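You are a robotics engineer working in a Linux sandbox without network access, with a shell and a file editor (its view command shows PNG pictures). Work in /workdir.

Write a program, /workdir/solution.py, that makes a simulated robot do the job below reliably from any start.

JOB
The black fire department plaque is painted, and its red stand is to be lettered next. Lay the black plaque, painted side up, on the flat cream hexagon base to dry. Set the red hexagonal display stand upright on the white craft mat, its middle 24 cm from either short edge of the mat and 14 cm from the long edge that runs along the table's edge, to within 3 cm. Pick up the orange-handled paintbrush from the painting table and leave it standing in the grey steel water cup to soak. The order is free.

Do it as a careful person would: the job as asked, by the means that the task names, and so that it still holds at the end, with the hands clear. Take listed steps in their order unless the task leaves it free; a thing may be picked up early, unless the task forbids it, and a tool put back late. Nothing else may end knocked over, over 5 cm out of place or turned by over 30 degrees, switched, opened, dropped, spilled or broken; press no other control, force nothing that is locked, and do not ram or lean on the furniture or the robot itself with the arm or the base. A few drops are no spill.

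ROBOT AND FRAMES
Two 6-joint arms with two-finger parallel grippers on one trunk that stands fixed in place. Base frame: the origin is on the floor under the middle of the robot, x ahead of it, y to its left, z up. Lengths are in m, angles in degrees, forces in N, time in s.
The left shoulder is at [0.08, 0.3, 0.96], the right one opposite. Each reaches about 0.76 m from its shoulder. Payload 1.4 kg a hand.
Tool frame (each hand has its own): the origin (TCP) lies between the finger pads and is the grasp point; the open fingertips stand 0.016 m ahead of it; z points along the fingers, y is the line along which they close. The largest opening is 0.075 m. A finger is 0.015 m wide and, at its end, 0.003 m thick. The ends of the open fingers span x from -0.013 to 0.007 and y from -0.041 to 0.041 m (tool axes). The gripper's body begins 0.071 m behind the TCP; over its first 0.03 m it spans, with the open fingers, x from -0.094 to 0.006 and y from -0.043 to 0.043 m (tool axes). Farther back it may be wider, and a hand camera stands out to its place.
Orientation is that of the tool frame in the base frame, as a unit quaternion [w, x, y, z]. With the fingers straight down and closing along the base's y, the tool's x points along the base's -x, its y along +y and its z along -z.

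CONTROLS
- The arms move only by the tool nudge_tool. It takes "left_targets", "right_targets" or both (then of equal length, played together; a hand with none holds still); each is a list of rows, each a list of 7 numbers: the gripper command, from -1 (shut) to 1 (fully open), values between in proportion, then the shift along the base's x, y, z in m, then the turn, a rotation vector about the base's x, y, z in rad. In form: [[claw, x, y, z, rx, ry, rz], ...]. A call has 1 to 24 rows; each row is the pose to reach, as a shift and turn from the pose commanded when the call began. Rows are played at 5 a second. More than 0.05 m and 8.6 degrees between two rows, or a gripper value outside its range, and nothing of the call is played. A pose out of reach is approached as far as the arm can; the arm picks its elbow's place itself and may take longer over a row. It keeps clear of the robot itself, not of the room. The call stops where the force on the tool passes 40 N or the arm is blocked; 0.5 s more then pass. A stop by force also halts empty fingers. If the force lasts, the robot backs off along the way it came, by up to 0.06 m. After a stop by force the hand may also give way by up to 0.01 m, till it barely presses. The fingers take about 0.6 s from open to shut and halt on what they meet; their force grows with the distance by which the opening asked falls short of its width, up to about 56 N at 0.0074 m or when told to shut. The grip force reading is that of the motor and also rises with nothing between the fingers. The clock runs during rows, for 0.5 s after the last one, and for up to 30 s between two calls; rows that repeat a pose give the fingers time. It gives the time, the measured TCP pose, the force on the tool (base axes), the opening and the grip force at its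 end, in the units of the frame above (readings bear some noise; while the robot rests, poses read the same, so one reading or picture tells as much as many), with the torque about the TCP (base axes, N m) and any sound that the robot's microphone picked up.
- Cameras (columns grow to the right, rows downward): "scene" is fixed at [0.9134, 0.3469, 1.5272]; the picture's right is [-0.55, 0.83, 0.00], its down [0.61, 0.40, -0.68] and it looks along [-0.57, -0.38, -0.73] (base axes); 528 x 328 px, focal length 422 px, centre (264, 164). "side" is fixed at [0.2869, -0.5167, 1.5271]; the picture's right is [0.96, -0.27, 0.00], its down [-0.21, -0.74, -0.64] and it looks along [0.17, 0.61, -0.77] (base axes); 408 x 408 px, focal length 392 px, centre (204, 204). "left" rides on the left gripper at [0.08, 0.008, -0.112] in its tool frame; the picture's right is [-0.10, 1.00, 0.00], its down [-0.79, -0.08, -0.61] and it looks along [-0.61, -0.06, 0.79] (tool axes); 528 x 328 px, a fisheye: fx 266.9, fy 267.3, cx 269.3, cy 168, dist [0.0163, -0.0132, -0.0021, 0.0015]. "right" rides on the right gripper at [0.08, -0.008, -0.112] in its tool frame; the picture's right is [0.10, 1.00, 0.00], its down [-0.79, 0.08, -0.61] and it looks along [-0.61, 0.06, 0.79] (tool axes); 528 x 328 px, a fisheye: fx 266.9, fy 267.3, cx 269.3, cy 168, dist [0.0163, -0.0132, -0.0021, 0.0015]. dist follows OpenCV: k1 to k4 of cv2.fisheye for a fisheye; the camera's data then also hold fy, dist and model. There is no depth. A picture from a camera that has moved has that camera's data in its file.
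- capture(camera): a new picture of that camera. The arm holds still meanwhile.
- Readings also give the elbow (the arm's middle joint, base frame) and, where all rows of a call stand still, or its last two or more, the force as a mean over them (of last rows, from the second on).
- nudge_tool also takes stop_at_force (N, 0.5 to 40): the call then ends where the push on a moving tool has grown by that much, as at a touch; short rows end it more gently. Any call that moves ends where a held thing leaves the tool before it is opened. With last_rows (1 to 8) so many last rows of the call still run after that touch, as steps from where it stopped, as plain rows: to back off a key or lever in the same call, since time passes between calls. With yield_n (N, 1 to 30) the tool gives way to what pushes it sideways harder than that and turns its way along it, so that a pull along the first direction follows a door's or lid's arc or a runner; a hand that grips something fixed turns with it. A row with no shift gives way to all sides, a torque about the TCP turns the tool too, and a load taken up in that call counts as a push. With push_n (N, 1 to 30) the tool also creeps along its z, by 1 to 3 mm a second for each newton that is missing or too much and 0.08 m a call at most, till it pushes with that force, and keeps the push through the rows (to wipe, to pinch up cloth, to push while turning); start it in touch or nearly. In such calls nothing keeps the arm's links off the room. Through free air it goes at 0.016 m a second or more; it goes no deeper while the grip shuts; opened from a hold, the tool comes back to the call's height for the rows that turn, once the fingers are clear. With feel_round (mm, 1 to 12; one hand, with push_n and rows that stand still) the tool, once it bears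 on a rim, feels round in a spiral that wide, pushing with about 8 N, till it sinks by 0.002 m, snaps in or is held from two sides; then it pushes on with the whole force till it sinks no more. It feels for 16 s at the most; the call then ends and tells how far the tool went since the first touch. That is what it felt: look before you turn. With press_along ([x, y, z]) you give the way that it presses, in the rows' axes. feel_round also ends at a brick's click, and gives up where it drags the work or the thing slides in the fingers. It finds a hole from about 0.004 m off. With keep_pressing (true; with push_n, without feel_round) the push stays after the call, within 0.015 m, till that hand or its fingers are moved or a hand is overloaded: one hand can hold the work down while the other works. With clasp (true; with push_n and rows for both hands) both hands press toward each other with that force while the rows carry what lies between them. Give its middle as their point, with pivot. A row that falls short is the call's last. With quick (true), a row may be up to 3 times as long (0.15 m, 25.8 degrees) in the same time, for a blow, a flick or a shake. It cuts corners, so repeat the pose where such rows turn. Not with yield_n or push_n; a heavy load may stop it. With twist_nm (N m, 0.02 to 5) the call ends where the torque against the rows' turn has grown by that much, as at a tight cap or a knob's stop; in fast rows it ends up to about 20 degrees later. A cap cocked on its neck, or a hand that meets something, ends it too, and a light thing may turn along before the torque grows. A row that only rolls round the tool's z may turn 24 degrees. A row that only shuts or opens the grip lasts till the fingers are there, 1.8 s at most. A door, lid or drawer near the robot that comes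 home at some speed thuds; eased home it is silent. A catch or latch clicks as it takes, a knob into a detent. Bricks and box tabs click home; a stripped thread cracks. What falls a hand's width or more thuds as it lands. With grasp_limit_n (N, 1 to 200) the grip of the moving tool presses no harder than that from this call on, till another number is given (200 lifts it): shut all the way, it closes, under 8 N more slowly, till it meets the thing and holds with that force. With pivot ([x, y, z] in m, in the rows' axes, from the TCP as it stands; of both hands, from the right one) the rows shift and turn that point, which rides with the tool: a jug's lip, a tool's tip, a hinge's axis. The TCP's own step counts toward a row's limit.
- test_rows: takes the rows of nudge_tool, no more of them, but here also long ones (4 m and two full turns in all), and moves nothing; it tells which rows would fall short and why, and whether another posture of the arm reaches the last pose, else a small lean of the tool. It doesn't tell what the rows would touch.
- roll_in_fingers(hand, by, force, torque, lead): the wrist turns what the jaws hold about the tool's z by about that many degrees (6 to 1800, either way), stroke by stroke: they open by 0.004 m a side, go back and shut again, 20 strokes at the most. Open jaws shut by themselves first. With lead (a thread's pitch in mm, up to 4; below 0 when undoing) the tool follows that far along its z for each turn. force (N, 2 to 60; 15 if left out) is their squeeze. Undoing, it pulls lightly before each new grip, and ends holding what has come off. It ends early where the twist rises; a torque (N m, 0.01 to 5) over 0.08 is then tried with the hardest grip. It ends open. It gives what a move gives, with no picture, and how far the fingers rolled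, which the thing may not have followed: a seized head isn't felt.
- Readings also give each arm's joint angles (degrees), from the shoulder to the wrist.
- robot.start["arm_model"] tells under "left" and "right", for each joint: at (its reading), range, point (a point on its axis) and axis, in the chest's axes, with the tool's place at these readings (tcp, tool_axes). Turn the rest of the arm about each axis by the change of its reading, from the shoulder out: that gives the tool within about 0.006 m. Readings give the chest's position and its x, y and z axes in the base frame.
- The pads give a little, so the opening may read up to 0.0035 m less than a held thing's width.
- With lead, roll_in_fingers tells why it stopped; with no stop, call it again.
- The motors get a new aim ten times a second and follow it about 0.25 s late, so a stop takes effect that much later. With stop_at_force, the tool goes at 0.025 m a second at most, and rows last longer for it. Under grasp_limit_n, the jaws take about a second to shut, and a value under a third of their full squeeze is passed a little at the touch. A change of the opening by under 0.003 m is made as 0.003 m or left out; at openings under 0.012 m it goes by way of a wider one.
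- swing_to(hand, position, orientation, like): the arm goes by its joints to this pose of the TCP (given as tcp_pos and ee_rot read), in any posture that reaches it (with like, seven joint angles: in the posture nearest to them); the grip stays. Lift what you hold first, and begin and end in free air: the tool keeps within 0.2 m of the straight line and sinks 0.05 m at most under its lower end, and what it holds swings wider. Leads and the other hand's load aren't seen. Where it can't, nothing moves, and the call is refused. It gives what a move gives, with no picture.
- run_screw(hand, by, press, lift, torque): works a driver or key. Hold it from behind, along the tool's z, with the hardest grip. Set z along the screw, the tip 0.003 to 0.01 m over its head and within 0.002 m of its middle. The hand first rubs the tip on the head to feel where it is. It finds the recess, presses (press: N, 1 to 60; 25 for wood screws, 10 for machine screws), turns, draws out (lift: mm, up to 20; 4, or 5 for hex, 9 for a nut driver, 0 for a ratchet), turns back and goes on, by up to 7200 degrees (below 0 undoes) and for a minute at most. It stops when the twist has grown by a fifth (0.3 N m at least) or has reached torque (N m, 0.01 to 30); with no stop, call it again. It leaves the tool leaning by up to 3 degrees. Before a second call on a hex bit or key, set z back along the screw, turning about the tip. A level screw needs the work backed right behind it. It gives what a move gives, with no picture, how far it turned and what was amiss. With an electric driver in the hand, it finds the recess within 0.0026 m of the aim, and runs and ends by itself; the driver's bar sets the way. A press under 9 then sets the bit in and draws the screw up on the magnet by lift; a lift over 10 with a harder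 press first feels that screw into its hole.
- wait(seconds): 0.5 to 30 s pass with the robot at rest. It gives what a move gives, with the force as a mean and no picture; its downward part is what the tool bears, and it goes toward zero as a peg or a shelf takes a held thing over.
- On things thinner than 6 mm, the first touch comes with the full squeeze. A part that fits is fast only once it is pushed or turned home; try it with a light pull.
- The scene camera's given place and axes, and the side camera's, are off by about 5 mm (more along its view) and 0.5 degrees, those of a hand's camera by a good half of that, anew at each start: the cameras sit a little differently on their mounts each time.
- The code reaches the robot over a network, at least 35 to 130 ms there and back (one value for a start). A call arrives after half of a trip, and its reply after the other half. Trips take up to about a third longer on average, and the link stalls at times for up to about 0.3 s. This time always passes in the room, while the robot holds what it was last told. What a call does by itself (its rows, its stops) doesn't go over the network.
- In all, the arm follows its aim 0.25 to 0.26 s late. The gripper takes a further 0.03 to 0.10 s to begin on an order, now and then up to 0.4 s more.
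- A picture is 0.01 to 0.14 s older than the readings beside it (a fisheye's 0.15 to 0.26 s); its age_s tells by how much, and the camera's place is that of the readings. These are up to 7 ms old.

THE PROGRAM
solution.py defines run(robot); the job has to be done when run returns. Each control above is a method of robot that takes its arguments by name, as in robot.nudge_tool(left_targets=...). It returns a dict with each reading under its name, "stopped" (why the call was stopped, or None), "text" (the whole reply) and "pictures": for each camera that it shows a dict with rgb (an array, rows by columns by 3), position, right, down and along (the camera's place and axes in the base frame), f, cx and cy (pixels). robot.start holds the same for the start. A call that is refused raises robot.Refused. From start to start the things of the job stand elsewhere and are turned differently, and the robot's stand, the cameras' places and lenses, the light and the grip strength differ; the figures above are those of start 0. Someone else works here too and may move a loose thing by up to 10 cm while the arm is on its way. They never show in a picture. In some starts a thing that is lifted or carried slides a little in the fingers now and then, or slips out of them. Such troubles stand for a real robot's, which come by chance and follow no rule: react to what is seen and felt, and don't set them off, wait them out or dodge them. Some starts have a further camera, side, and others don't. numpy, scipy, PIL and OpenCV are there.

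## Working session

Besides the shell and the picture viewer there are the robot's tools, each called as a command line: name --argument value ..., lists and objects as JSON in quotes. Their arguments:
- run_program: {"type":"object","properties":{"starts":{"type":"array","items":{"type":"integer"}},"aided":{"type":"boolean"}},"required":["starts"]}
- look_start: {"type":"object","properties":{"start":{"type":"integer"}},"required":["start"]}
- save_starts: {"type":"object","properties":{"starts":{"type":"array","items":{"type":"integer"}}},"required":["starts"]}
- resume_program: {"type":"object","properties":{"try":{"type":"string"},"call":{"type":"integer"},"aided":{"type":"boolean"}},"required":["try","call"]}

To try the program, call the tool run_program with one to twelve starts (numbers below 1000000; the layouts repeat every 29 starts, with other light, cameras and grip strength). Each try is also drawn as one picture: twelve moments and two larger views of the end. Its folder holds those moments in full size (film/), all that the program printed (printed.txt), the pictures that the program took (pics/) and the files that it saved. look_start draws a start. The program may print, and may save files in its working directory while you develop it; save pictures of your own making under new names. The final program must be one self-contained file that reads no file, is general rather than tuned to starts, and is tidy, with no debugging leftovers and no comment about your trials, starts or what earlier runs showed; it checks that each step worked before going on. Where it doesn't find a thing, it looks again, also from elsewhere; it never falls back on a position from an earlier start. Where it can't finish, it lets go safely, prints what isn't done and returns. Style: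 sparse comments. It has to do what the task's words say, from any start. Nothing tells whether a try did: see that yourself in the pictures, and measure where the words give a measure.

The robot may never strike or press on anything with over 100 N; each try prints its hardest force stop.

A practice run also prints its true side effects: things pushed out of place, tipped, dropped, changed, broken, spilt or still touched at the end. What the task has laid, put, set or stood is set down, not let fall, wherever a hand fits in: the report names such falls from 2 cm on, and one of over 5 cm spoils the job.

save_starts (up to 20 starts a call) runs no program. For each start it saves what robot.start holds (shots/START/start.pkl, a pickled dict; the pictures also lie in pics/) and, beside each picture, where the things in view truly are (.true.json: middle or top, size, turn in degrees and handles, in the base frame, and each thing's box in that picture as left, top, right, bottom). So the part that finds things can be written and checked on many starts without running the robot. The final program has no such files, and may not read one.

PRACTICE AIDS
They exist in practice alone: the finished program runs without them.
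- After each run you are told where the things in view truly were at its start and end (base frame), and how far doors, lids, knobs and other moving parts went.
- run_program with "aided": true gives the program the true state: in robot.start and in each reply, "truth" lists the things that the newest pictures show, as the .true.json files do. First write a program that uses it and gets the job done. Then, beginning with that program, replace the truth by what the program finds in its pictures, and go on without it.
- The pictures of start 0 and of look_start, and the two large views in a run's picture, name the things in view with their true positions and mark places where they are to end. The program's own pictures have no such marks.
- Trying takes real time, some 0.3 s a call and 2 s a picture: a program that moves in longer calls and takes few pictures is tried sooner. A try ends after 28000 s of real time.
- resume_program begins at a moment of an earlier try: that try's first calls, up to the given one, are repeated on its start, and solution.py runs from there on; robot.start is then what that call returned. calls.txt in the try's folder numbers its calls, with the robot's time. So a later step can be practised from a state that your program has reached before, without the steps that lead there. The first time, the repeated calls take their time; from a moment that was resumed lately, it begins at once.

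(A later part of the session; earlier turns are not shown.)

```bash
cd /workdir && cat src/see.py
```

```text
# ---------------------------------------------------------------- finding the things

PLAQUE = (0.061, 0.074, 0.004)
BASE_RADIUS, BASE_HEIGHT = 0.042, 0.014
STAND_RADIUS, STAND_FOOT, STAND_HEIGHT = 0.051, 0.014, 0.075
BRUSH_LENGTH, BRUSH_RADIUS, HANDLE_ENDS = 0.180, 0.0045, (-0.09, 0.05)
CUP_RADIUS, CUP_RIM = 0.041, 0.088
STAGES = [(3.5, 0.004), (1.8, 0.0025), (1, 0.0015), (0.4, 0.0015)]
WORKTOP = np.array([[-0.24, -0.17], [0.56, 0.2]])


def hexagon_top(radius, z):
    return np.concatenate([outline(polygon(radius * k / 4, 6), 0.003, z)[:, 0] for k in (1, 2, 3, 4)])


# Points on top of the low things, on which a dropped plaque may come to lie.
TOPS = {"base": hexagon_top(BASE_RADIUS, BASE_HEIGHT), "stand": hexagon_top(STAND_RADIUS, STAND_FOOT),
        "brush": along(np.linspace(-0.06, 0.06, 40), [1, 0, 0]) + UP * 1.7 * BRUSH_RADIUS}


def lying(T):
    return T[2, 2] > 0.9


def soft(difference, floor):
    return difference / (abs(difference) + floor)


def silhouette(view, T, tone, corners, height, spread):
    """Tone just inside less tone just outside the outline of an upright prism at each pose."""
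    points, normals = outline(corners, 0.022 if spread > 0.004 else 0.009).transpose(1, 0, 2)
    points, normals = apply(T, points), normals @ back(T[:, :3, :3])
    points += along(((view.eye - points) * normals).sum(-1) < 0, UP * height)
    return view.tone(tone, points - normals * spread) - view.tone(tone, points + normals * spread)


def ridge(view, tone, points, axis, width):
    """How far the tone along a rod stands out from both of its sides; the sign tells which way."""
    aside = unit(np.cross(axis, points - view.eye)) * width
    middle = view.tone(tone, points)
    a, b = middle - view.tone(tone, points + aside), middle - view.tone(tone, points - aside)
    return np.maximum(np.minimum(a, b), 0) + np.minimum(np.maximum(a, b), 0)


def on_brush(T, places):
    return apply(T, along(places, [1, 0, 0]) + UP * BRUSH_RADIUS)


def paint_cues(view, T, spread):
    x, y = grid(np.linspace(-0.022, 0.022, 7), np.linspace(-0.026, 0.026, 7))
    face = apply(T, np.column_stack([x, y, 0 * x + PLAQUE[2]]))
    return soft(np.maximum(view.tone("warm", face) - 0.15, 0), 0.1)


def plaque_cues(view, T, spread):
    """A dark outline round a face that is partly, but not all, in warm paint."""
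    edge = soft(-silhouette(view, T, "blue", rectangle(*PLAQUE[:2]), PLAQUE[2], spread), 0.3)
    if spread > 0.004:
        return edge
    paint = paint_cues(view, T, spread)
    paint = (np.nansum(paint, -1) + 0.3) / (np.isfinite(paint).sum(-1) + 1)
    return edge - (np.maximum(0.18 - paint, 0) + 1.5 * np.maximum(paint - 0.62, 0))[:, None]


def base_cues(view, T, spread):
    """A cream outline, with darker side faces under a plain top."""
    corners = polygon(BASE_RADIUS, 6)
    points, normals = outline(corners, 0.021, BASE_HEIGHT).transpose(1, 0, 2)
    points, normals = apply(T, points), normals @ back(T[:, :3, :3])
    facing = (unit(view.eye - points) * normals).sum(-1) > 0.25
    brim, face = points - normals * (spread + 0.001), points - UP * BASE_HEIGHT / 2
    shade = np.minimum(soft(view.tone("blue", brim) - view.tone("blue", face), 0.15),
                       soft(view.tone("warm", face) - view.tone("warm", brim) + 0.1, 0.03))
    top = apply(T, np.pad(polygon(0.024, 8), ((0, 0), (0, 1)), constant_values=BASE_HEIGHT))
    warm, red = view.tone("warm", top), view.tone("red", top)
    rough = np.nan_to_num(soft(abs(warm - np.roll(warm, 1, 1)), 0.1) + (red > 0.3)).mean(-1, keepdims=True)
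    edge = soft(silhouette(view, T, "warm", corners, BASE_HEIGHT, spread), 0.04)
    return np.concatenate([edge, np.where(facing, 1.5 * shade, np.nan)], -1) - rough


def stand_cues(view, T, spread):
    return soft(silhouette(view, T, "red", polygon(STAND_RADIUS, 6), STAND_FOOT, spread), 0.25)


def frame_cues(view, T, spread):
    """The rods of the two A-frames on the stand."""
    cues = []
    for x, (low, high) in product((-0.013, 0.013), ((-0.027, -0.006), (0.033, 0.009))):
        points = apply(T, np.linspace([x, low, 0.016], [x, high, 0.069], 8)[1:])
        axis = unit(points[:, -1:] - points[:, :1])
        aside = unit(np.cross(axis, points - view.eye)) * spread
        cues.append(np.max([abs(ridge(view, "red", points + k * aside, axis, 0.004)) for k in (-1, 0, 1)], 0))
    return soft(np.concatenate(cues, -1), 0.1)


def handle_cues(view, T, spread, count=6, end=HANDLE_ENDS[1]):
    points = on_brush(T, np.linspace(HANDLE_ENDS[0] + 0.008, end - 0.008, count))
    return soft(ridge(view, "red", points, T[:, None, :3, 0], 0.005 + spread), 0.2)


def brush_cues(view, T, spread):
    if spread > 0.004:
        return handle_cues(view, T, spread)
    inward = np.array([1, -1]) * np.array([[1], [2], [4]]) * spread
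    inside, outside = (view.tone("red", on_brush(T, (HANDLE_ENDS + k * inward).ravel())) for k in (1, -1))
    return np.concatenate([handle_cues(view, T, spread - 0.001, 16), soft(inside - outside, 0.2)], -1)


def soaking_cues(view, T, spread):
    """The part of the handle that sticks out of the cup."""
    return handle_cues(view, T, spread, 10, -0.01)


def bristle_cues(view, T, spread):
    """Positive where the ferrule and the handle's thick part are at the end that the pose claims."""
    def both_ends(places, cue):
        return cue(on_brush(T, places)) - cue(on_brush(T, sum(HANDLE_ENDS) - places))

    def metal(points):
        return soft(abs(ridge(view, "light", points, axis, 0.004)), 0.1)

    def girth(points):
        aside = unit(np.cross(axis, points - view.eye))
        return sum(np.maximum(view.tone("red", points + aside * k) - 0.15, 0) for k in (-0.0045, -0.003, 0.003, 0.0045))

    axis = T[:, None, :3, 0]
    return np.hstack([both_ends(np.linspace(0.057, 0.084, 8), metal), both_ends(np.linspace(0.015, 0.04, 8), girth)])


def cup_cues(view, T, spread):
    """The dark mouth inside the rim, and the two walls."""
    middle, out = T[:, None, :3, 3], level(np.arange(20) * np.pi / 10)
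    rim = middle + out * (CUP_RADIUS - 0.001) + UP * CUP_RIM
    inward = -out * (0.002 + 2 * spread)
    mouth = view.tone("light", rim + out * max(0, spread - 0.002)) - view.tone("light", rim + inward)
    aside = unit(np.cross(middle - view.eye, UP)) * np.repeat([1, -1], 4)[:, None]
    wall = middle + aside * CUP_RADIUS + along(np.tile([0.012, 0.03, 0.048, 0.066], 2), UP)
    walls = view.tone("light", wall + aside * (spread + 0.001)) - view.tone("light", wall - aside * (spread + 0.001))
    front = middle + unit((view.eye - middle) * [1, 1, 0]) * CUP_RADIUS + along([0.015, 0.04, 0.065], UP)
    pale = np.nan_to_num(view.tone("light", front) > view.white - 0.7).mean(-1, keepdims=True)
    return soft(np.concatenate([mouth, walls], -1), 0.08) - 0.5 * pale


def judge(cues, views, T, spread=0.0015):
    """The mean cue at each pose, shrunk where little of the thing is in sight."""
    total, sight, doubt = np.zeros((3, len(T)))
    for view in views:
        for k in range(0, len(T), 4000):
            part = slice(k, k + 4000)
            found = cues(view, T[part], spread)
            weight = np.minimum(1.5, view.f[0] / 1000 / length(T[part, :3, 3] - view.eye))
            total[part] += weight * np.nan_to_num(found).mean(-1)
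            sight[part] += weight * np.isfinite(found).mean(-1)
            doubt[part] = np.maximum(doubt[part], 0.4 * weight)
    return total / (sight + doubt)


def refine(cues, views, start, moves, stages=STAGES):
    """Hill-climb from a pose by the given small steps, which are in the thing's own frame."""
    T, tries = start, np.column_stack(grid(*[[0, -1, 1, -2, 2]] * len(moves))) @ moves
    for scale, spread in stages:
        for _ in range(3):
            poses = T @ nudged(np.eye(4), tries * scale)
            scores = judge(cues, views, poses, spread)
            best = np.argmax(scores - 2 * apart(start, poses))
            T = poses[best]
            if best == 0:
                break
    return T, scores[best]


# How a thing is recognised: its cues, the turn after which its outline repeats, the search's step in turn,
# cues for its way round, the score that counts as seen, and a bonus for being where it was.
Kind = namedtuple("Kind", "cues period step marks sure trust")
KINDS = {
    "plaque": Kind(plaque_cues, 180 * DEG, 15 * DEG, None, 0.3, 0.1),
    "base": Kind(base_cues, 60 * DEG, 15 * DEG, None, 0.18, 0.16),
    "stand": Kind(stand_cues, 60 * DEG, 15 * DEG, frame_cues, 0.22, 0.1),
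    "cup": Kind(cup_cues, 360 * DEG, 360 * DEG, None, 0.25, 0.06),
    "brush": Kind(brush_cues, 180 * DEG, 5 * DEG, bristle_cues, 0.28, 0.1),
}


def about_middle(name, turns):
    """Turns of a thing round the upright through the middle of what shows of it."""
    middle = pose(np.eye(3), [np.mean(HANDLE_ENDS) if name == "brush" else 0, 0, 0])
    return middle @ flat_pose(along(turns, UP)) @ inv(middle)


def propped(T, props):
    """How the plaque lies at T's place: on the table, and on those of the points that are under it."""
    flat = flat_pose(place_of(T))
    points = apply(inv(flat), props)
    under = points[(abs(points[:, :2]) < np.array(PLAQUE[:2]) / 2).all(1)]
    points = np.vstack([under, np.pad(rectangle(*PLAQUE[:2]), ((0, 0), (0, 1)))])
    slopes = np.column_stack(grid(*[np.linspace(-0.4, 0.4, 41)] * 2))
    heights = (points[:, 2] - slopes @ points[:, :2].T).max(1)
    k = np.argmin(heights + 1e-4 * length(slopes))
    return flat @ pose(rot([slopes[k, 1], -slopes[k, 0], 0]), UP * heights[k])


def follow_up(name, views, T, stages=STAGES):
    """The pose that fits best near T, and its score."""
    moves = np.diag([0.001, 0.001, 0, 0, 0, 0 if name == "cup" else KINDS[name].step / 9])
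    return refine(KINDS[name].cues, views, T, moves[moves.any(1)], stages)


def around(T, reach):
    return np.clip(T[:2, 3] + [[-reach], [reach]], *WORKTOP)


def search(name, views, area, z=0.0):
    """The best fitting poses of a thing that rests at height z within the area, with their scores."""
    kind, step = KINDS[name], 0.004 if name == "brush" else 0.007
    cells = flat_pose(np.column_stack(grid(*(np.arange(a, b + step, step) for a, b in area.T), 0.0)), z)
    if name == "brush":
        red = judge(lambda view, T, _: view.tone("red", on_brush(T, [np.mean(HANDLE_ENDS)])), views, cells)
        cells = cells[np.argsort(-red)[:600]]
    poses = (cells[:, None] @ about_middle(name, np.arange(0, kind.period - 0.01, kind.step))).reshape(-1, 4, 4)
    scores, fits = judge(kind.cues, views, poses, 0.005), []
    for _ in range(5):
        best = poses[scores.argmax()]
        fits.append(follow_up(name, views, best))
        scores[length(poses[:, :3, 3] - best[:3, 3]) < 0.015] = -1
    return fits


def oriented(name, views, T, last):
    """Of the poses with the same outline, the one that the finer marks and the last pose speak for."""
    kind = KINDS[name]
    ways = T @ about_middle(name, np.arange(0, 6.28, kind.period))
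    scores = 0.05 * ways[:, :3, 0] @ (np.zeros(3) if last is None else last[:3, 0])
    DBG('marks', name, ways, judge(kind.marks, views, ways) if kind.marks else None)
    return ways[np.argmax(scores + (judge(kind.marks, views, ways) if kind.marks else 0))]


def right_way_up(name, views, T):
    """Whether the plaque shows its paint and the stand its frames."""
    cues, least = {"plaque": (paint_cues, 0.04), "stand": (frame_cues, 0.08)}.get(name, (None, 0))
    DBG('say', 'way up', name, cues and judge(cues, views, T[None])[0])
    return cues is None or judge(cues, views, T[None])[0] > least


def brush_on_tip(cup, toward, slant, spin, at_rim):
    """Brush poses with the tip on the cup's floor and the handle so far off its middle at the rim."""
    R = rot(along(toward, UP)) @ rot(along(slant + np.pi / 2, [0, 1, 0])) @ rot(along(spin, [1, 0, 0]))
    tip = cup[:3, 3] + 0.003 * UP + level(toward) * (at_rim - CUP_RIM * np.tan(slant))[:, None]
    return pose(R, tip - turned(R, [BRUSH_LENGTH / 2, 0, BRUSH_RADIUS]))


def search_cup(views, cup):
    """The best fitting pose of the brush leaning in the cup, and its score."""
    poses = brush_on_tip(cup, *grid(np.arange(0, 360, 2) * DEG, np.arange(20, 44, 2) * DEG, 0, [0.033, 0.037, 0.041]))
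    scores = judge(soaking_cues, views, poses)
    return poses[scores.argmax()], scores.max()


def search_hand(views, tool, hold):
    """The best fitting pose of the held brush, which may have slid or swung in the fingers."""
    swing, slide = grid(np.arange(-45, 46, 3) * DEG, np.arange(-0.02, 0.021, 0.01))
    poses = tool @ pose(rot(along(swing, [0, 1, 0])), 0) @ inv(hold) @ pose(np.eye(3), along(slide, [1, 0, 0]))
    scores = judge(handle_cues, views, poses, 0.005) - 0.1 * abs(swing) - 2 * abs(slide)
    return refine(brush_cues, views, poses[scores.argmax()], np.diag([0.0015] * 3 + [0, 0.6 * DEG, 0])[[0, 1, 2, 4]])
```

```bash
cd /workdir && cat src/plan.py src/dbg.py build.sh tools/sub.py tools/summ.py
```

```text
# ---------------------------------------------------------------- grasps and placings

STAND_GOAL = np.array([0.0, 0.14 - MAT_SIZE[1] / 2])
APPROACH_GAP = {"plaque": OPEN, "stand": 0.058, "brush": 0.036}
LOADS = {
    "plaque": np.column_stack(grid(np.linspace(-0.024, 0.024, 4), np.linspace(-0.03, 0.03, 5), 0.006, 0.008)),
    "stand": np.array([[x, y, 0.01, 0.01] for x, y in polygon(STAND_RADIUS - 0.008, 6)]),
    "brush": np.column_stack(grid(np.linspace(-0.09, 0.09, 7), 0, BRUSH_RADIUS, BRUSH_RADIUS)),
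}

# Poses to put a thing at, a cost for each, the height of the way in, and what stands about there.
Goals = namedtuple("Goals", "poses costs rise posts")
Carry = namedtuple("Carry", "cost arm hold placing")


def pinch(heading, lean, spot):
    """Tool poses whose finger ends rest on the surface at spot."""
    R = downward(heading, lean)
    ends = apply(pose(R, np.zeros(3)), FINGER_END)
    low = ends[..., 2].min(-1)
    share = np.maximum(0.004 - (ends[..., 2] - low[..., None]), 0.0005)
    middle = (ends * share[..., None]).sum(-2) / share.sum(-1)[..., None]
    return pose(R, spot - middle * [1, 1, 0] - along(low, UP))


def holds_for(name, relay=False):
    """Ways to hold a thing, as tool poses in its own frame, and how awkward each one is."""
    if name == "brush":
        places = [0, 0.025, -0.025, -0.05] if relay else [-0.04, -0.055]
        heading, lean, x = grid([0, np.pi], np.arange(-30, 41, 10) * DEG, places)
        return pinch(heading, lean, along(x, [1, 0, 0])), 1.2 * lean ** 2 + 6 * abs(x - x[0])
    if name == "plaque":
        heading, lean, y = grid([np.pi / 2, -np.pi / 2], np.arange(-10, 41, 5) * DEG, [0, 0.022, -0.022])
        return pinch(heading, lean, along(y, [0, 1, 0])), 2 * lean ** 2 + 40 * abs(y)
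    heading, lean = grid([np.pi / 2, -np.pi / 2], np.arange(-10, 46, 5) * DEG)
    R = downward(heading, lean)
    return pose(R, 0.062 * UP - turned(R, [-0.005, 0, -0.004])), (lean - 10 * DEG) ** 2


def hover(T, height):
    """Above a grasp and a little behind it, where the camera sees the thing clear of the fingers."""
    behind = unit(np.cross(UP, T[..., :3, 1]))
    return shifted(T, height * (UP + 0.3 * behind))


def level_goals(x, y, z, posts):
    return Goals(flat_pose(np.column_stack(grid(x, y, np.arange(0, 360, 10) * DEG)), z), 0, 0.028, posts)


def stand_goals(posts):
    """The stand's spot, or one close by if something else is in the way."""
    spots = np.column_stack(grid(*(np.linspace(-0.018, 0.018, 9) + a for a in STAND_GOAL), 0))
    room = np.min([post_gap(spots, np.array(post)) for post in posts], 0) - STAND_RADIUS
    best = np.argmin(4 * short_of(room, 0.015) + (length(spots[:, :2] - STAND_GOAL) / 0.025) ** 2)
    if room[best] < -0.004:
        raise Trouble("the stand's place is not free")
    return level_goals(*spots[best], posts)


def cup_goals(cup, posts):
    toward, slant, spin = grid(np.arange(0, 360, 30) * DEG, np.array([10, 16, 22]) * DEG, np.arange(0, 360, 15) * DEG)
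    poses = brush_on_tip(cup, toward, slant, spin, 0.6 * CUP_RIM * np.tan(slant))
    return Goals(poses, 8 * (slant - 18 * DEG) ** 2, 0.115, posts)


def relay_goals(arms, onward):
    """Places on the mat's free middle for the brush, each with the cost of going on from there."""
    places = grid(np.arange(0, 0.15, 0.035), np.arange(-0.09, 0.04, 0.03), np.arange(0, 360, 20) * DEG)
    poses = flat_pose(np.column_stack(places))
    points = apply(poses, LOADS["brush"][:, :3])
    inside = -box_gap(points[..., :2], [-0.07, -0.16], [0.215, 0.16])
    poses = poses[np.min([inside] + [post_gap(points, np.array(p)) for p in onward.posts], (0, 2)) > 0.015]
    costs = np.full(len(poses), np.inf)
    for arm, (hold, awkward) in product(arms, zip(*holds_for("brush"))):
        last = placing_costs(arm, "brush", hold, onward).min()
        if last < 3:
            costs = np.minimum(costs, last + awkward + grasp_costs(arm, "brush", poses @ hold, onward.posts))
    return Goals(poses, costs, 0.028, onward.posts)


def grasp_costs(arm, name, T, posts):
    gap = APPROACH_GAP[name]
    return arm.strain(T, posts, gap) + 0.5 * arm.strain(hover(T, 0.055), posts, gap)


def placing_costs(arm, name, hold, goals):
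    T, gap = goals.poses @ hold, APPROACH_GAP[name]
    cost = arm.strain(T, goals.posts, gap)
    some = np.isfinite(cost)
    cost[some] += 0.5 * arm.strain(shifted(T[some], UP * goals.rise), goals.posts, gap)
    return cost + goals.costs


def plan_placing(arm, name, hold, start, goals):
    """The cheapest way to put down a thing that is held so, coming from the tool pose `start`."""
    swing = arm.joints_for(goals.poses @ hold) - arm.joints_for(start)
    cost = placing_costs(arm, name, hold, goals) + 0.05 * length(swing) ** 2
    return Carry(cost.min(), arm, hold, goals.poses[cost.argmin()])


def plan_carry(arms, name, thing, posts, goals, relay=False):
    """The cheapest way to pick the thing up and take it to one of the goals."""
    holds, awkward = holds_for(name, relay)
    best = Carry(np.inf, None, None, None)
    for arm in arms:
        first = grasp_costs(arm, name, thing @ holds, posts) + awkward
        for k in np.argsort(first):
            if first[k] >= best.cost or not len(goals.poses):
                break
            carry = plan_placing(arm, name, holds[k], thing @ holds[k], goals)
            if first[k] + carry.cost < best.cost:
                best = carry._replace(cost=first[k] + carry.cost)
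    return best


import pickle, builtins
NOSIDE = False
LOG = open('log.txt', 'w')
def print(*a):
    builtins.print(*a, file=LOG, flush=True)
    if any(str(x).startswith(('Trouble', 'MOVED', 'Not done', 'BADSEE', 'SWAY')) for x in a[:2]):
        builtins.print(*a)
np.set_printoptions(precision=1, suppress=True, linewidth=200)
NAMES = {'plaque': 'black plaque', 'base': 'bare hexagon base', 'stand': 'red display stand', 'brush': 'round brush', 'cup': 'steel water cup'}
STATE = {'views': [], 'truth': {}, 'M': None, 'label': 'survey', 't': 0, 'n': 0}
HALF = {'plaque': 0.002, 'stand': 0.037, 'brush': 0.0045, 'base': 0.007, 'cup': 0.043}
SC = np.array([1e3] * 3 + [57.3] * 3)


def take_truth(reply):
    things = reply.get('truth') or []
    if isinstance(things, dict):
        things = things.get('things', [])
    T = {t['name']: t for t in things}
    if STATE['M'] is None and 'craft mat' in T:
        t = T['craft mat']
        STATE['M'] = flat_pose([*t['top'][:2], t['yaw'] * DEG], t['top'][2]) @ pose(np.eye(3), [0.0005, 0.021, 0])
        STATE['yaw'] = t['yaw']
    STATE['fresh'] = []
    for k, n in NAMES.items():
        if n in T and 'centre' in T[n] and STATE['M'] is not None:
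            p = apply(inv(STATE['M']), [T[n]['centre']])[0]
            new = np.r_[p[:2], (T[n]['yaw'] - STATE['yaw']) * DEG, p[2], T[n].get('tilt', 0)]
            old = STATE['truth'].get(k)
            if old is not None and length((new - old)[:2]) > 0.012 and abs(new[3] - old[3]) < 0.001:
                print(f'MOVED {k} during', STATE['label'], STATE['n'], (new - old) * [1e3, 1e3, 57.3, 1e3, 1])
            if old is not None and (length((new - old)[[0, 1, 3]]) > 0.003 or abs(new[4] - old[4]) > 2):
                print(f'      truth: {k} now', new * [1e3, 1e3, 57.3, 1e3, 1], 'was', old * [1e3, 1e3, 57.3, 1e3, 1])
            STATE['truth'][k] = new
            STATE['fresh'].append(k)


class Spy:
    def __init__(self, robot):
        self.robot, self.start = robot, robot.start
        self.Refused = robot.Refused
        if NOSIDE:
            self.start = dict(robot.start, pictures={k: v for k, v in robot.start['pictures'].items() if k != 'side'})
        take_truth(robot.start)

    def capture(self, **k):
        r = self.robot.capture(**k)
        STATE['n'] += 1
        take_truth(r)
        return r

    def __getattr__(self, name):
        def call(**k):
            r = getattr(self.robot, name)(**k)
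            STATE['n'] += 1
            STATE['t'] = r.get('time_s', STATE['t'])
            return r
        return call


def keep(view, **more):
    STATE['views'].append(dict(jpg=cv2.imencode('.png', view.rgb.astype(np.uint8))[1], f=view.f, c=view.c, dist=view.dist, T=view.T, told=view.told, free=cv2.imencode('.png', view.free.astype(np.uint8))[1],
                               truth=dict(STATE['truth']), fresh=list(STATE['fresh']), label=STATE['label'], n=STATE['n'], **more))


def DBG(kind, *a):
    tag = f"[{STATE['n']} {STATE['t']:.0f}s]"
    if kind == 'look':
        arm, view, q, guess, fit = a
        view.placed, in_sight = bool(fit), sample(view.free, view.project(MAT_EDGES[0])).sum()
        fit = fit or (guess, 0, None)
        if apart(view.T, fit[0]) > 0.005 and view.placed: print('SWAY', tag, step_between(view.T, fit[0]) * SC)
        print(tag, f'look#{len(STATE["views"])}', arm.side[0], 'placed' if view.placed else 'NOT', f'{fit[1]:.0f}/{in_sight:.0f}', 'innov', step_between(guess, fit[0]) * SC, 'res', step_between(view.T, fit[0]) * SC)
        keep(view, cam=arm.side, fit=fit, q=q, tool=arm.tool, opening=arm.opening, errors=arm.errors.copy(), mount=arm.mount, placed=view.placed)
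    elif kind == 'fixed':
        keep(a[1], cam=a[0])
    elif kind == 'masked':
        STATE['views'][-1]['free'] = cv2.imencode('.png', a[0].free.astype(np.uint8))[1]
    elif kind == 'spot':
        name, fits, T, score, n, seen = a
        STATE['label'] = name
        t = STATE['truth'].get(name)
        def err(T):
            if t is None: return np.zeros(4)
            c = apply(T, [[0, 0, HALF[name]]])[0]
            d = c - t[[0, 1, 3]]
            if name == 'brush' and T[2, 2] > 0.99 and T[:3, 0] @ level(t[2]) < 0:
                d = d - 0.04 * T[:3, 0]
            return np.r_[d * 1e3, np.degrees(wrap(place_of(T)[2] - t[2], KINDS[name].period)) * (name != 'cup' and T[2, 2] > 0.99)]
        e = err(T)
        other = max([s for X, s in fits if length(err(X)[:3]) > 20 or abs(err(X)[2]) > 10] + [0])
        good = max([s for X, s in fits if length(err(X)[:3]) <= 10] + [0])
        bad = length(e[:3]) > (15 if T[2, 2] < 0.99 else 8) and seen
        print(*(['BADSEE'] if bad else []), tag, f'spot {name} v{len(STATE["views"]) - 1}/{n} {score:.2f} (true {good:.2f} other {other:.2f}) err', e, 'UNSEEN' * int(not seen), 'stale' * (name not in STATE['fresh']))
        STATE['spot'] = t
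    elif kind == 'marks':
        name, ways, scores = a
        t = STATE['spot']
        if scores is not None and t is not None:
            k = np.argmax(ways[:, :3, 0] @ level(t[2]))
            print('        marks', np.roll(scores, -k) * 100)
    elif kind == 'inhand':
        arm, name, hold, T, score = a
        t, E = STATE['truth'][name], arm.tool @ inv(hold)
        c, e = (apply(X, [[0, 0, HALF[name]]])[0] for X in (T, E))
        STATE['views'][-1].update(held=(name, E, T))
        print(tag, f'INHAND {name} v{len(STATE["views"]) - 1} {score:.2f} seen-true', (c - t[[0, 1, 3]]) * 1e3, 'exp-true', (e - t[[0, 1, 3]]) * 1e3, 'tilt true', t[4], 'seen', round(np.degrees(np.arccos(T[2, 2])), 1), 'exp', round(np.degrees(np.arccos(E[2, 2])), 1))
    elif kind == 'send':
        arm, reply, off, n = a
        f = reply[arm.side + '_contact_force']
        STATE.setdefault('sends', []).append((arm.side, arm.chain.inverse(arm.aim), arm.chain.inverse(arm.reading), f, n, arm.gap, reply['stopped'], reply[arm.side + '_opening']))
        if 'sound' in reply['text'] or 'heard' in reply['text'] or 'thud' in reply['text']:
            print(tag, 'SOUND', [l for l in reply['text'].split('\n') if 'sound' in l or 'heard' in l or 'thud' in l])
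        extra = {k: v for k, v in reply.items() if 'sound' in k or 'heard' in k or 'reach' in k}
        if reply['stopped'] or length(off[:3]) > 0.014 or length(np.array(f)) > 12 or extra:
            print(tag, 'send', arm.side[0], n, off * SC, f, reply['stopped'], extra)
    elif kind == 'travel':
        if a[2] > 0.5:
            print(tag, 'travel', a[0].side[0], a[1][:3, 3] * 1e3, 'cost', round(a[2], 2))
    elif kind == 'plan':
        name, cost, arm, hold, placing = a
        STATE['label'] = name
        print(tag, 'PLAN', name, round(cost, 2), *([arm.side, 'lean', round(np.degrees(np.arcsin(-hold[2, 0]))), 'A' if hold[0, 0] < 0 else 'B', 'to', placing[:3, 3] * 1e3] if arm else []))
    elif kind == 'at':
        print(tag, 'at goal', step_between(a[1], a[0].tool) * SC)
    elif kind == 'say':
        print(tag, *[round(x * 1e3, 1) if isinstance(x, float) else x for x in a])
    elif kind == 'job':
        STATE['job'] = a[0]
    elif kind == 'end':
        for arm in STATE['job'].arms:
            print(arm.side, arm.errors * np.r_[[57.3] * 6, [1e3] * 3, 57.3, SC], 'fingers', round(arm.fingers[1]))
        pickle.dump(dict(views=STATE['views'], mat=STATE['job'].arms[0].mat, M=STATE['M'], sends=STATE.get('sends')), open('views.pkl', 'wb'))


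INJECT = {'plaque': 2, 'brush': 1, 'stand': 1}
_follow = Arm.follow
def follow_and_drop(self, path, pace):
    name = self.held
    if not INJECT.get(name) or not STATE.get('carrying'):
        return _follow(self, path, pace)
    INJECT[name] -= 1
    rng = np.random.default_rng(int(abs(self.reading[0, 3]) * 1e6))
    left = length(path[:, :2, 3] - path[-1, :2, 3])
    k = max(2, int(np.argmax(left < rng.uniform(0.03, 0.078)))) if name == 'plaque' else int(rng.uniform(0.1, 0.85) * len(path))
    _follow(self, path[:k + 1], pace)
    self.set_jaws(min(OPEN, self.opening + 0.012))
    raise Trouble(f'injected drop of the {name} at {k}/{len(path)} {left[k] * 1e3:.0f} mm left, tool {self.tool[:3, 3] * 1e3}')
Arm.follow = follow_and_drop
_bring = Job.bring_over
def bring_flagged(self, arm, goals):
    STATE['carrying'] = True
    try:
        return _bring(self, arm, goals)
    finally:
        STATE['carrying'] = False
Job.bring_over = bring_flagged
#!/bin/bash
cd /workdir
if [ "$1" = final ]; then cat src/{kin,cam,mat,arm,see,plan,job}.py | grep -v 'DBG(' > solution.py; else cat src/{kin,cam,mat,arm,see,plan,job,dbg}.py > solution.py; fi
python -c "import solution" && wc -l solution.py
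def sub(path, *pairs):
    path='/workdir/src/'+path+'.py'
    s=open(path).read()
    for a,b in pairs:
        assert s.count(a)==1,(path,a,s.count(a))
        s=s.replace(a,b)
    open(path,'w').write(s)
def between(path,a,b,new):
    path='/workdir/src/'+path+'.py'
    s=open(path).read(); i=s.index(a); j=s.index(b,i) if b else len(s)
    open(path,'w').write(s[:i]+new+s[j:])
import sys,re,glob,collections
import numpy as np
for pat in sys.argv[1:]:
  for d in sorted(glob.glob(f'/workdir/runs/{pat}*'),key=lambda d:(d.split('/')[-1][:3],int(d.split('start')[1]))):
    try: L=open(d+'/log.txt').read().split('\n')
    except FileNotFoundError: print(d,'no log'); continue
    S=collections.defaultdict(list); plans=[]; ex=[]; at=[]; mk=[]
    for l in L:
        m=re.search(r'spot (\w+) v\d+/\d+ ([-\d.]+) \(true ([-\d.]+) other ([-\d.]+)\) err \[(.*?)\]',l)
        if m: S[m[1]].append((float(m[2]),float(m[4]),np.linalg.norm(np.array(m[5].split(),float)[:3])))
        m=re.search(r'PLAN (\w+) ([\d.inf]+) ?(\w?)',l)
        if m and float(m[2])>1: plans.append(f'{m[1][:2]}{m[3]}{m[2]}')
        if l.startswith(('Trouble','BADSEE','MOVED','Not done','SWAY')) or 'UNSEEN' in l or 'SOUND' in l or ' NOT ' in l and 0: ex.append(l[:150])
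        m=re.search(r'INHAND (\w+) v\d+ ([-\d.]+) seen-true \[(.*?)\] exp-true \[(.*?)\]',l)
        if m:
            a,b=(np.linalg.norm(np.array(m[k].split(),float)) for k in (3,4))
            if a>8 or b>10 or float(m[2])<.22: ex.append(l[:170])
        m=re.search(r'at goal \[(.*?)\]',l)
        if m: at.append(float(m[1].split()[2]))
        m=re.search(r'travel .* cost ([\d.]+)',l)
        if m and float(m[1])>2: ex.append(l)
    print(d.split('/')[-1],' '.join(f"{k[:3]} {min(x[0] for x in v):.2f}/{max(x[1] for x in v):.2f}/{max(x[2] for x in v):.0f}" for k,v in S.items()),'|',*plans,'| z',*[f'{z:.0f}' for z in at])
    for l in ex: print('     ',l)
```

```bash
cd /workdir && cat src/kin.py src/cam.py src/mat.py
```

```text
"""Lay the plaque on the hexagon base, set the stand on the mat and stand the brush in the cup.

Everything is measured in the frame of the craft mat: origin at its middle, x along its long
edges, y away from the table's edge, z up. The mat's print also calibrates cameras and arms.
"""
from collections import namedtuple
from functools import cached_property
from itertools import product

import cv2
import numpy as np
from scipy.spatial.transform import Rotation

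UP = np.array([0.0, 0.0, 1.0])
DEG = np.pi / 180


# ---------------------------------------------------------------- geometry

def length(v):
    return np.linalg.norm(v, axis=-1)


def unit(v):
    v = np.asarray(v, float)
    return v / (length(v)[..., None] + 1e-12)


def along(amount, axis):
    return np.asarray(amount, float)[..., None] * np.asarray(axis, float)


def level(angle):
    return along(np.cos(angle), [1, 0, 0]) + along(np.sin(angle), [0, 1, 0])


def wrap(angle, period=2 * np.pi):
    return (angle + period / 2) % period - period / 2


def rot(vector):
    vector = np.asarray(vector, float)
    angle = length(vector)[..., None, None]
    K = np.cross(np.eye(3), unit(vector)[..., None, :])
    return np.eye(3) + np.sin(angle) * K + (1 - np.cos(angle)) * K @ K


def rotvec(R):
    return Rotation.from_matrix(R.reshape(-1, 3, 3)).as_rotvec().reshape(R.shape[:-1])


def back(R):
    return np.swapaxes(R, -1, -2)


def turned(R, v):
    return (R @ np.asarray(v, float)[..., None])[..., 0]


def pose(R, p):
    T = np.zeros(np.broadcast_shapes(np.shape(R)[:-2], np.shape(p)[:-1]) + (4, 4))
    T[..., :3, :3], T[..., :3, 3], T[..., 3, 3] = R, p, 1
    return T


def flat_pose(place, z=0.0):
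    """The pose of something that stands level at place = (x, y, turn)."""
    place = np.asarray(place, float)
    return pose(rot(along(place[..., 2], UP)), place * [1, 1, 0] + UP * z)


def place_of(T):
    return np.array([T[0, 3], T[1, 3], np.arctan2(T[1, 0], T[0, 0])])


def inv(T):
    R = back(T[..., :3, :3])
    return pose(R, -turned(R, T[..., :3, 3]))


def apply(T, points):
    """All of the points (n, 3) under each of the poses."""
    return np.asarray(points, float) @ back(T[..., :3, :3]) + T[..., None, :3, 3]


def shifted(T, shift):
    return pose(T[..., :3, :3], T[..., :3, 3] + shift)


def nudged(T, step):
    return pose(rot(step[..., 3:]) @ T[..., :3, :3], T[..., :3, 3] + step[..., :3])


def step_between(A, B):
    """Shift and rotation vector that take pose A to pose B."""
    turn = rotvec(B[..., :3, :3] @ back(A[..., :3, :3]))
    return np.concatenate([B[..., :3, 3] - A[..., :3, 3], turn], -1)


def apart(A, B):
    """How far two poses differ, a turn counting as the shift of a point 6 cm out."""
    step = step_between(A, B)
    return np.maximum(length(step[..., :3]), 0.06 * length(step[..., 3:]))


def downward(heading, lean):
    """Tool axes with the fingers down and leaning toward heading, the way the camera faces."""
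    return rot(along(heading, UP)) @ rot(along(lean, [0, -1, 0])) @ np.diag([-1.0, 1.0, -1.0])


def grid(*axes):
    return [a.ravel() for a in np.meshgrid(*axes, indexing="ij")]


def rectangle(a, b):
    return np.array([[a, -b], [a, b], [-a, b], [-a, -b]]) / 2


def polygon(radius, n):
    return level(np.arange(n) * 2 * np.pi / n)[:, :2] * radius


def outline(corners, step, z=0.0):
    """Points along a counter-clockwise polygon, as (point, outward normal) pairs."""
    out = []
    for a, b in zip(corners, np.roll(corners, -1, 0)):
        n, d = max(1, round(length(b - a) / step)), unit(b - a)
        out += [[[*(a + (b - a) * (k + 0.5) / n), z], [d[1], -d[0], 0]] for k in range(n)]
    return np.array(out)


class Chain:
    """Forward and closed-form inverse kinematics of one arm, from the robot's own model."""

    def __init__(self, model, chest):
        used = length(np.array(model["axis"])) > 0.5
        self.q0 = np.radians(model["at"])[used]
        self.limits = np.radians(model["range"])[used]
        self.axes = A = unit(np.array(model["axis"])[used])
        self.points = P = np.array(model["point"])[used] + chest
        axes = Rotation.from_matrix(np.array(model["tool_axes"]).T).as_matrix()
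        self.home = pose(axes, np.array(model["tcp"]) + chest)
        wrist = P[5] + A[5] * np.dot(P[4] - P[5], A[5])
        self.wrist_in_tool = apply(inv(self.home), [wrist])[0]
        self.ahead = unit(np.cross(A[1], UP))
        self.links = self.in_plane(np.diff([*P[:4], wrist], axis=0))

    def in_plane(self, v):
        return v @ self.ahead + 1j * v[..., 2]

    def frames(self, q):
        T, out = np.eye(4), []
        for k, (axis, point) in enumerate(zip(self.axes, self.points)):
            R = rot(along(q[..., k] - self.q0[k], axis))
            T = T @ pose(R, point - R @ point)
            out.append(T)
        return out

    def forward(self, q):
        return self.frames(q)[-1] @ self.home

    def inverse(self, T):
        """Joint angles with the elbow up; a pose that is too far gives a stretched elbow."""
        A, (shoulder, upper, fore, last) = self.axes, self.links
        w = T[..., :3, :3] @ self.wrist_in_tool + T[..., :3, 3] - self.points[0]
        swing = np.arctan2(w[..., 1], w[..., 0]) - np.arctan2(self.ahead[1], self.ahead[0])
        unswing = rot(along(-swing, UP))
        turn = unswing @ T[..., :3, :3] @ self.home[:3, :3].T
        bend_axis = np.cross(A[1], turn @ A[5]) * np.sign(np.cross(A[1], A[5]) @ A[4])
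        pitch = np.angle(self.in_plane(bend_axis) / self.in_plane(A[4]))
        goal = self.in_plane(turned(unswing, w)) - shoulder - last * np.exp(1j * pitch)
        cosine = (abs(goal) ** 2 + abs(upper) ** 2 - abs(fore) ** 2) / (2 * abs(goal) * abs(upper))
        elbow = abs(upper) * np.exp(1j * (np.angle(goal) + np.arccos(np.clip(cosine, -1, 1))))
        a, b = np.angle(elbow / upper), np.angle((goal - elbow) / fore)
        rest = rot(along(pitch, A[1])) @ turn
        bend = np.arctan2(np.cross(A[5], rest @ A[5]) @ A[4], rest @ A[5] @ A[5])
        side = turned(rot(along(-bend, A[4])), rest @ A[4])
        roll = np.arctan2(np.cross(A[4], side) @ A[5], side @ A[4])
        q = self.q0 + np.stack([swing * A[0][2], -a, a - b, b - pitch, bend, roll], -1)
        middle = self.limits.mean(1)
        return middle + wrap(q - middle)

    def slack(self, q):
        """Least distance (rad) of any joint from its limit or from a singular posture."""
        low, high = self.limits.T.copy()
        low[2] = self.q0[2] + np.angle(self.links[2] / self.links[1]) + 20 * DEG
        low[4], high[4] = low[4] + 10 * DEG, high[4] - 10 * DEG
        return np.minimum(q - low, high - q).min(-1)


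# ---------------------------------------------------------------- pictures

def sample(image, pixels, outside=0.0):
    """Bilinear lookup of an image at an array of pixels."""
    flat = np.asarray(pixels, np.float32).reshape(-1, 2)
    n = len(flat)
    flat = np.concatenate([flat, np.zeros((1024 - n % 1024, 2), np.float32)]).reshape(-1, 1024, 2)
    out = cv2.remap(image, flat, None, cv2.INTER_LINEAR, borderValue=outside).reshape((-1,) + image.shape[2:])
    return out[:n].reshape(np.shape(pixels)[:-1] + image.shape[2:])


def blur(image, sigma):
    return cv2.GaussianBlur(image, (0, 0), sigma)


def gradient(image):
    return np.stack([cv2.Sobel(image, cv2.CV_32F, 1, 0), cv2.Sobel(image, cv2.CV_32F, 0, 1)], -1) / 8


def softened(slope, floor):
    """Slopes scaled so that every clear edge counts about the same."""
    return slope / (length(slope)[..., None] + np.float32(floor))


class View:
    """A picture with its lens and the camera's pose T."""

    def __init__(self, picture):
        self.rgb = np.asarray(picture["rgb"], np.float32)
        self.f = np.array([picture["f"], picture.get("fy", picture["f"])])
        self.c = np.array([picture["cx"], picture["cy"]], float) - 0.5
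        self.dist = np.asarray(picture["dist"], float) if picture.get("model") == "fisheye" else None
        axes = np.column_stack([picture["right"], picture["down"], picture["along"]])
        self.told = pose(Rotation.from_matrix(axes).as_matrix(), np.asarray(picture["position"], float))
        self.T = self.told
        self.free = np.ones(self.rgb.shape[:2], np.float32)
        red = np.log(self.rgb[..., 0] + 25)
        self.fine, self.coarse = gradient(blur(red, 0.8)), gradient(blur(red, 1.5))

    @cached_property
    def tones(self):
        """Measures of colour, blank wherever something hides the table."""
        r, g, b = np.where(self.free[..., None] > 0, blur(self.rgb, 0.7), np.float32("nan")).transpose(2, 0, 1)
        return {"light": np.log(r + g + b + 30), "blue": np.log(b + 15),
                "warm": np.log((r + g + 30) / (2 * b + 30)), "red": (r - g) / (r + 25)}

    @cached_property
    def white(self):
        return np.nanpercentile(self.tones["light"], 97)

    def tone(self, name, points):
        return sample(self.tones[name], self.project(points), np.nan)

    @property
    def eye(self):
        return self.T[:3, 3]

    def bent(self, angle):
        a2, k = angle * angle, self.dist
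        return angle * (1 + a2 * (k[0] + a2 * (k[1] + a2 * (k[2] + a2 * k[3]))))

    def project(self, points, T=None):
        T = self.T if T is None else T
        p = (np.asarray(points, float) - T[..., None, :3, 3]) @ T[..., :3, :3]
        if self.dist is None:
            scale = 1 / np.maximum(p[..., 2], 1e-3)
        else:
            r = np.hypot(p[..., 0], p[..., 1]) + 1e-12
            scale = self.bent(np.minimum(np.arctan2(r, p[..., 2]), 1.6)) / r
        return np.clip(p[..., :2] * scale[..., None] * self.f + self.c, -9000, 9000)

    def rays(self, pixels):
        xy = (np.asarray(pixels, float) - self.c) / self.f
        angle = r = length(xy)[..., None] + 1e-12
        if self.dist is None:
            angle = np.arctan(r)
        else:
            for _ in range(6):
                angle = angle + r - self.bent(angle)
        return np.concatenate([xy / r * np.sin(angle), np.cos(angle)], -1) @ self.T[:3, :3].T

    def hide(self, balls):
        balls = balls[(balls[:, :3] - self.eye) @ self.T[:3, 2] > 0.02]
        radii = 1.1 * self.f[0] * (balls[:, 3] + 0.002) / length(balls[:, :3] - self.eye)
        for (x, y), radius in zip(self.project(balls[:, :3]), radii):
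            cv2.circle(self.free, (round(x), round(y)), round(radius), 0, -1)

    def edge_pixels(self, points, tangents, T=None):
        """Pixels of edge points, and the picture's directions across the edges."""
        p = self.project(points, T)
        t = unit(self.project(points + 1e-3 * tangents, T) - p)
        return p, np.stack([-t[..., 1], t[..., 0]], -1)


class Plan:
    """A raster over a level rectangle, to look at pictures from straight above."""

    def __init__(self, low, high, cell):
        self.cell = cell
        self.xy = np.stack(np.meshgrid(*(np.arange(a, b, cell) for a, b in zip(low, high))), -1)

    def points(self, z):
        return np.dstack([self.xy, np.full(self.xy.shape[:2], z)])

    def gather(self, slope, points, normals):
        """For a shape set on each cell, the mean slope along its normals."""
        at = points[:, :2] / self.cell
        half = int(np.abs(at).max()) + 2
        kernel = np.zeros((2 * half + 1, 2 * half + 1, 2), np.float32)
        np.add.at(kernel, tuple((np.round(at).astype(int) + half).T[::-1]), normals[:, :2] / len(at))
        return sum(cv2.filter2D(slope[..., k], -1, kernel[..., k], borderType=cv2.BORDER_CONSTANT) for k in (0, 1))

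    def peaks(self, scores, turns, count, spacing):
        """The best few places (x, y, turn) of a stack of score maps, one map for each turn."""
        best, which, found = np.max(scores, 0), np.argmax(scores, 0), []
        for _ in range(count):
            at = np.unravel_index(best.argmax(), best.shape)
            found.append(np.array([*self.xy[at], turns[which[at]]]))
            best[length(self.xy - self.xy[at]) < spacing] = -np.inf
        return found


# ---------------------------------------------------------------- the mat

TABLE_HEIGHTS = [0.76, 0.70, 0.82, 0.64, 0.88]
MAT_SIZE = (0.471, 0.329)
MAT_MATCHED = 220
MAT_FRAMES = [0.2021, 0.1529, 0.1008, 0.0516]
BADGE_MIDDLE, BADGE_RADII = np.array([0.1625, 0.0004]), np.array([0.0363, 0.0467])


def mat_edges(step):
    """The mat's border and print as points and tangents, with the brighter side on the right."""
    flip = np.array([[1.0], [-1.0]])
    parts = [outline(rectangle(*MAT_SIZE), step) * flip]
    parts += [outline(rectangle(s, s), step) * flip ** k for k, s in enumerate(MAT_FRAMES)]
    parts.append(outline(polygon(BADGE_RADII, round(0.26 / step)) + BADGE_MIDDLE, step))
    points, normals = np.concatenate(parts).transpose(1, 0, 2)
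    return np.array([points, np.cross(UP, normals)])


MAT_EDGES, MAT_EDGES_FEW = mat_edges(0.005), mat_edges(0.015)


def nearest_edges(slope, p, n, reach, floor):
    """Offset along each normal to the likeliest rising edge, and how clear that edge is (0 to 1)."""
    step = max(0.5, reach / 12)
    s = np.arange(-reach - step, reach + 1.01 * step, step)
    g = sample(slope, p[:, None] + s[:, None] * n[:, None])
    rise = (g * n[:, None]).sum(-1)
    rise = np.where(rise > 0.8 * length(g), rise, 0)
    a, b, c = rise[:, :-2], rise[:, 1:-1], rise[:, 2:]
    clear = np.where((b >= a) & (b > c), b / (b + floor), 0)
    k = (clear * np.exp(-0.7 * (s[1:-1] / reach) ** 2)).argmax(1)
    a, b, c, clear = (x[np.arange(len(p)), k] for x in (a, b, c, clear))
    return s[k + 1] + np.clip(0.5 * (a - c) / np.minimum(a - 2 * b + c, -1e-9), -1, 1) * step, clear


def fit_camera(view, T, prior, belief, reaches, edges=MAT_EDGES):
    """Refine a camera pose on known edges; gives pose, matched edge points and information."""
    points = edges[0]
    for reach in reaches:
        p, n = view.edge_pixels(*edges, T)
        off, clear = nearest_edges(view.coarse if reach > 4 else view.fine, p, n, reach, 0.012)
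        clear = clear * sample(view.free, p)
        J = ((view.project(points, nudged(T, np.eye(6) * 1e-4)) - p) * n).sum(-1).T / 1e-4
        pull, step, scale = belief @ step_between(T, prior), np.zeros(6), max(0.6, reach / 3)
        for _ in range(4):
            w = (clear / (1 + ((off - J @ step) / scale) ** 2) / (2 * scale)) ** 2
            information = J.T @ (J * w[:, None])
            step = np.linalg.solve(information + belief, J.T @ (w * off) + pull)
        T = nudged(T, step)
    return T, (clear * np.exp(-0.5 * ((off - J @ step) / 0.8) ** 2)).sum(), information


def belief_of(shift, turn):
    return np.diag([shift ** -2] * 3 + [turn ** -2] * 3)


def search_camera(view, guess):
    """Fit a camera whose pose is known only to several degrees."""
    slope = blur(softened(view.fine, 0.02) * view.free[..., None], 3)
    a = np.arange(-10, 10.1, 1.25) * DEG
    tried = nudged(guess, np.pad(np.column_stack(grid(a, a, a[::2])), ((0, 0), (3, 0))))
    normals = view.edge_pixels(*MAT_EDGES_FEW, guess)[1]
    scores = (sample(slope, view.project(MAT_EDGES_FEW[0], tried)) * normals).sum((1, 2))
    fits = [fit_camera(view, T, guess, belief_of(0.03, 0.1), [9, 7, 5, 3, 2, 2])
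            for T in tried[np.argsort(-scores)[:10]]]
    return max(fits, key=lambda fit: fit[1])


def find_mat(view, z):
    """From one fixed camera: the mat's pose in the base frame, the camera's over it, and the matched points."""
    plan = Plan((-0.2, -0.8), (1.2, 0.8), 0.005)
    from_above = sample(blur(np.log(view.rgb[..., 0] + 25), 0.8), view.project(plan.points(z), view.told))
    slope, turns = blur(softened(gradient(from_above), 0.04), 1.0), np.arange(0, 360, 3) * DEG
    shape = np.array([MAT_EDGES[0], np.cross(MAT_EDGES[1], UP)])
    scores = [plan.gather(slope, *(shape @ rot(UP * turn).T)) for turn in turns]
    fits = []
    for place in plan.peaks(scores, turns, 3, 0.03):
        for flip in (0, np.pi):
            guess = inv(flat_pose(place + [0, 0, flip], z)) @ view.told
            fits.append(fit_camera(view, guess, guess, belief_of(0.03, 1 * DEG), [5, 4, 3, 2, 2]))
    T, matched, _ = max(fits, key=lambda fit: fit[1])
    mat = view.told @ inv(T)
    return flat_pose(place_of(mat), mat[2, 3]), T, matched
```

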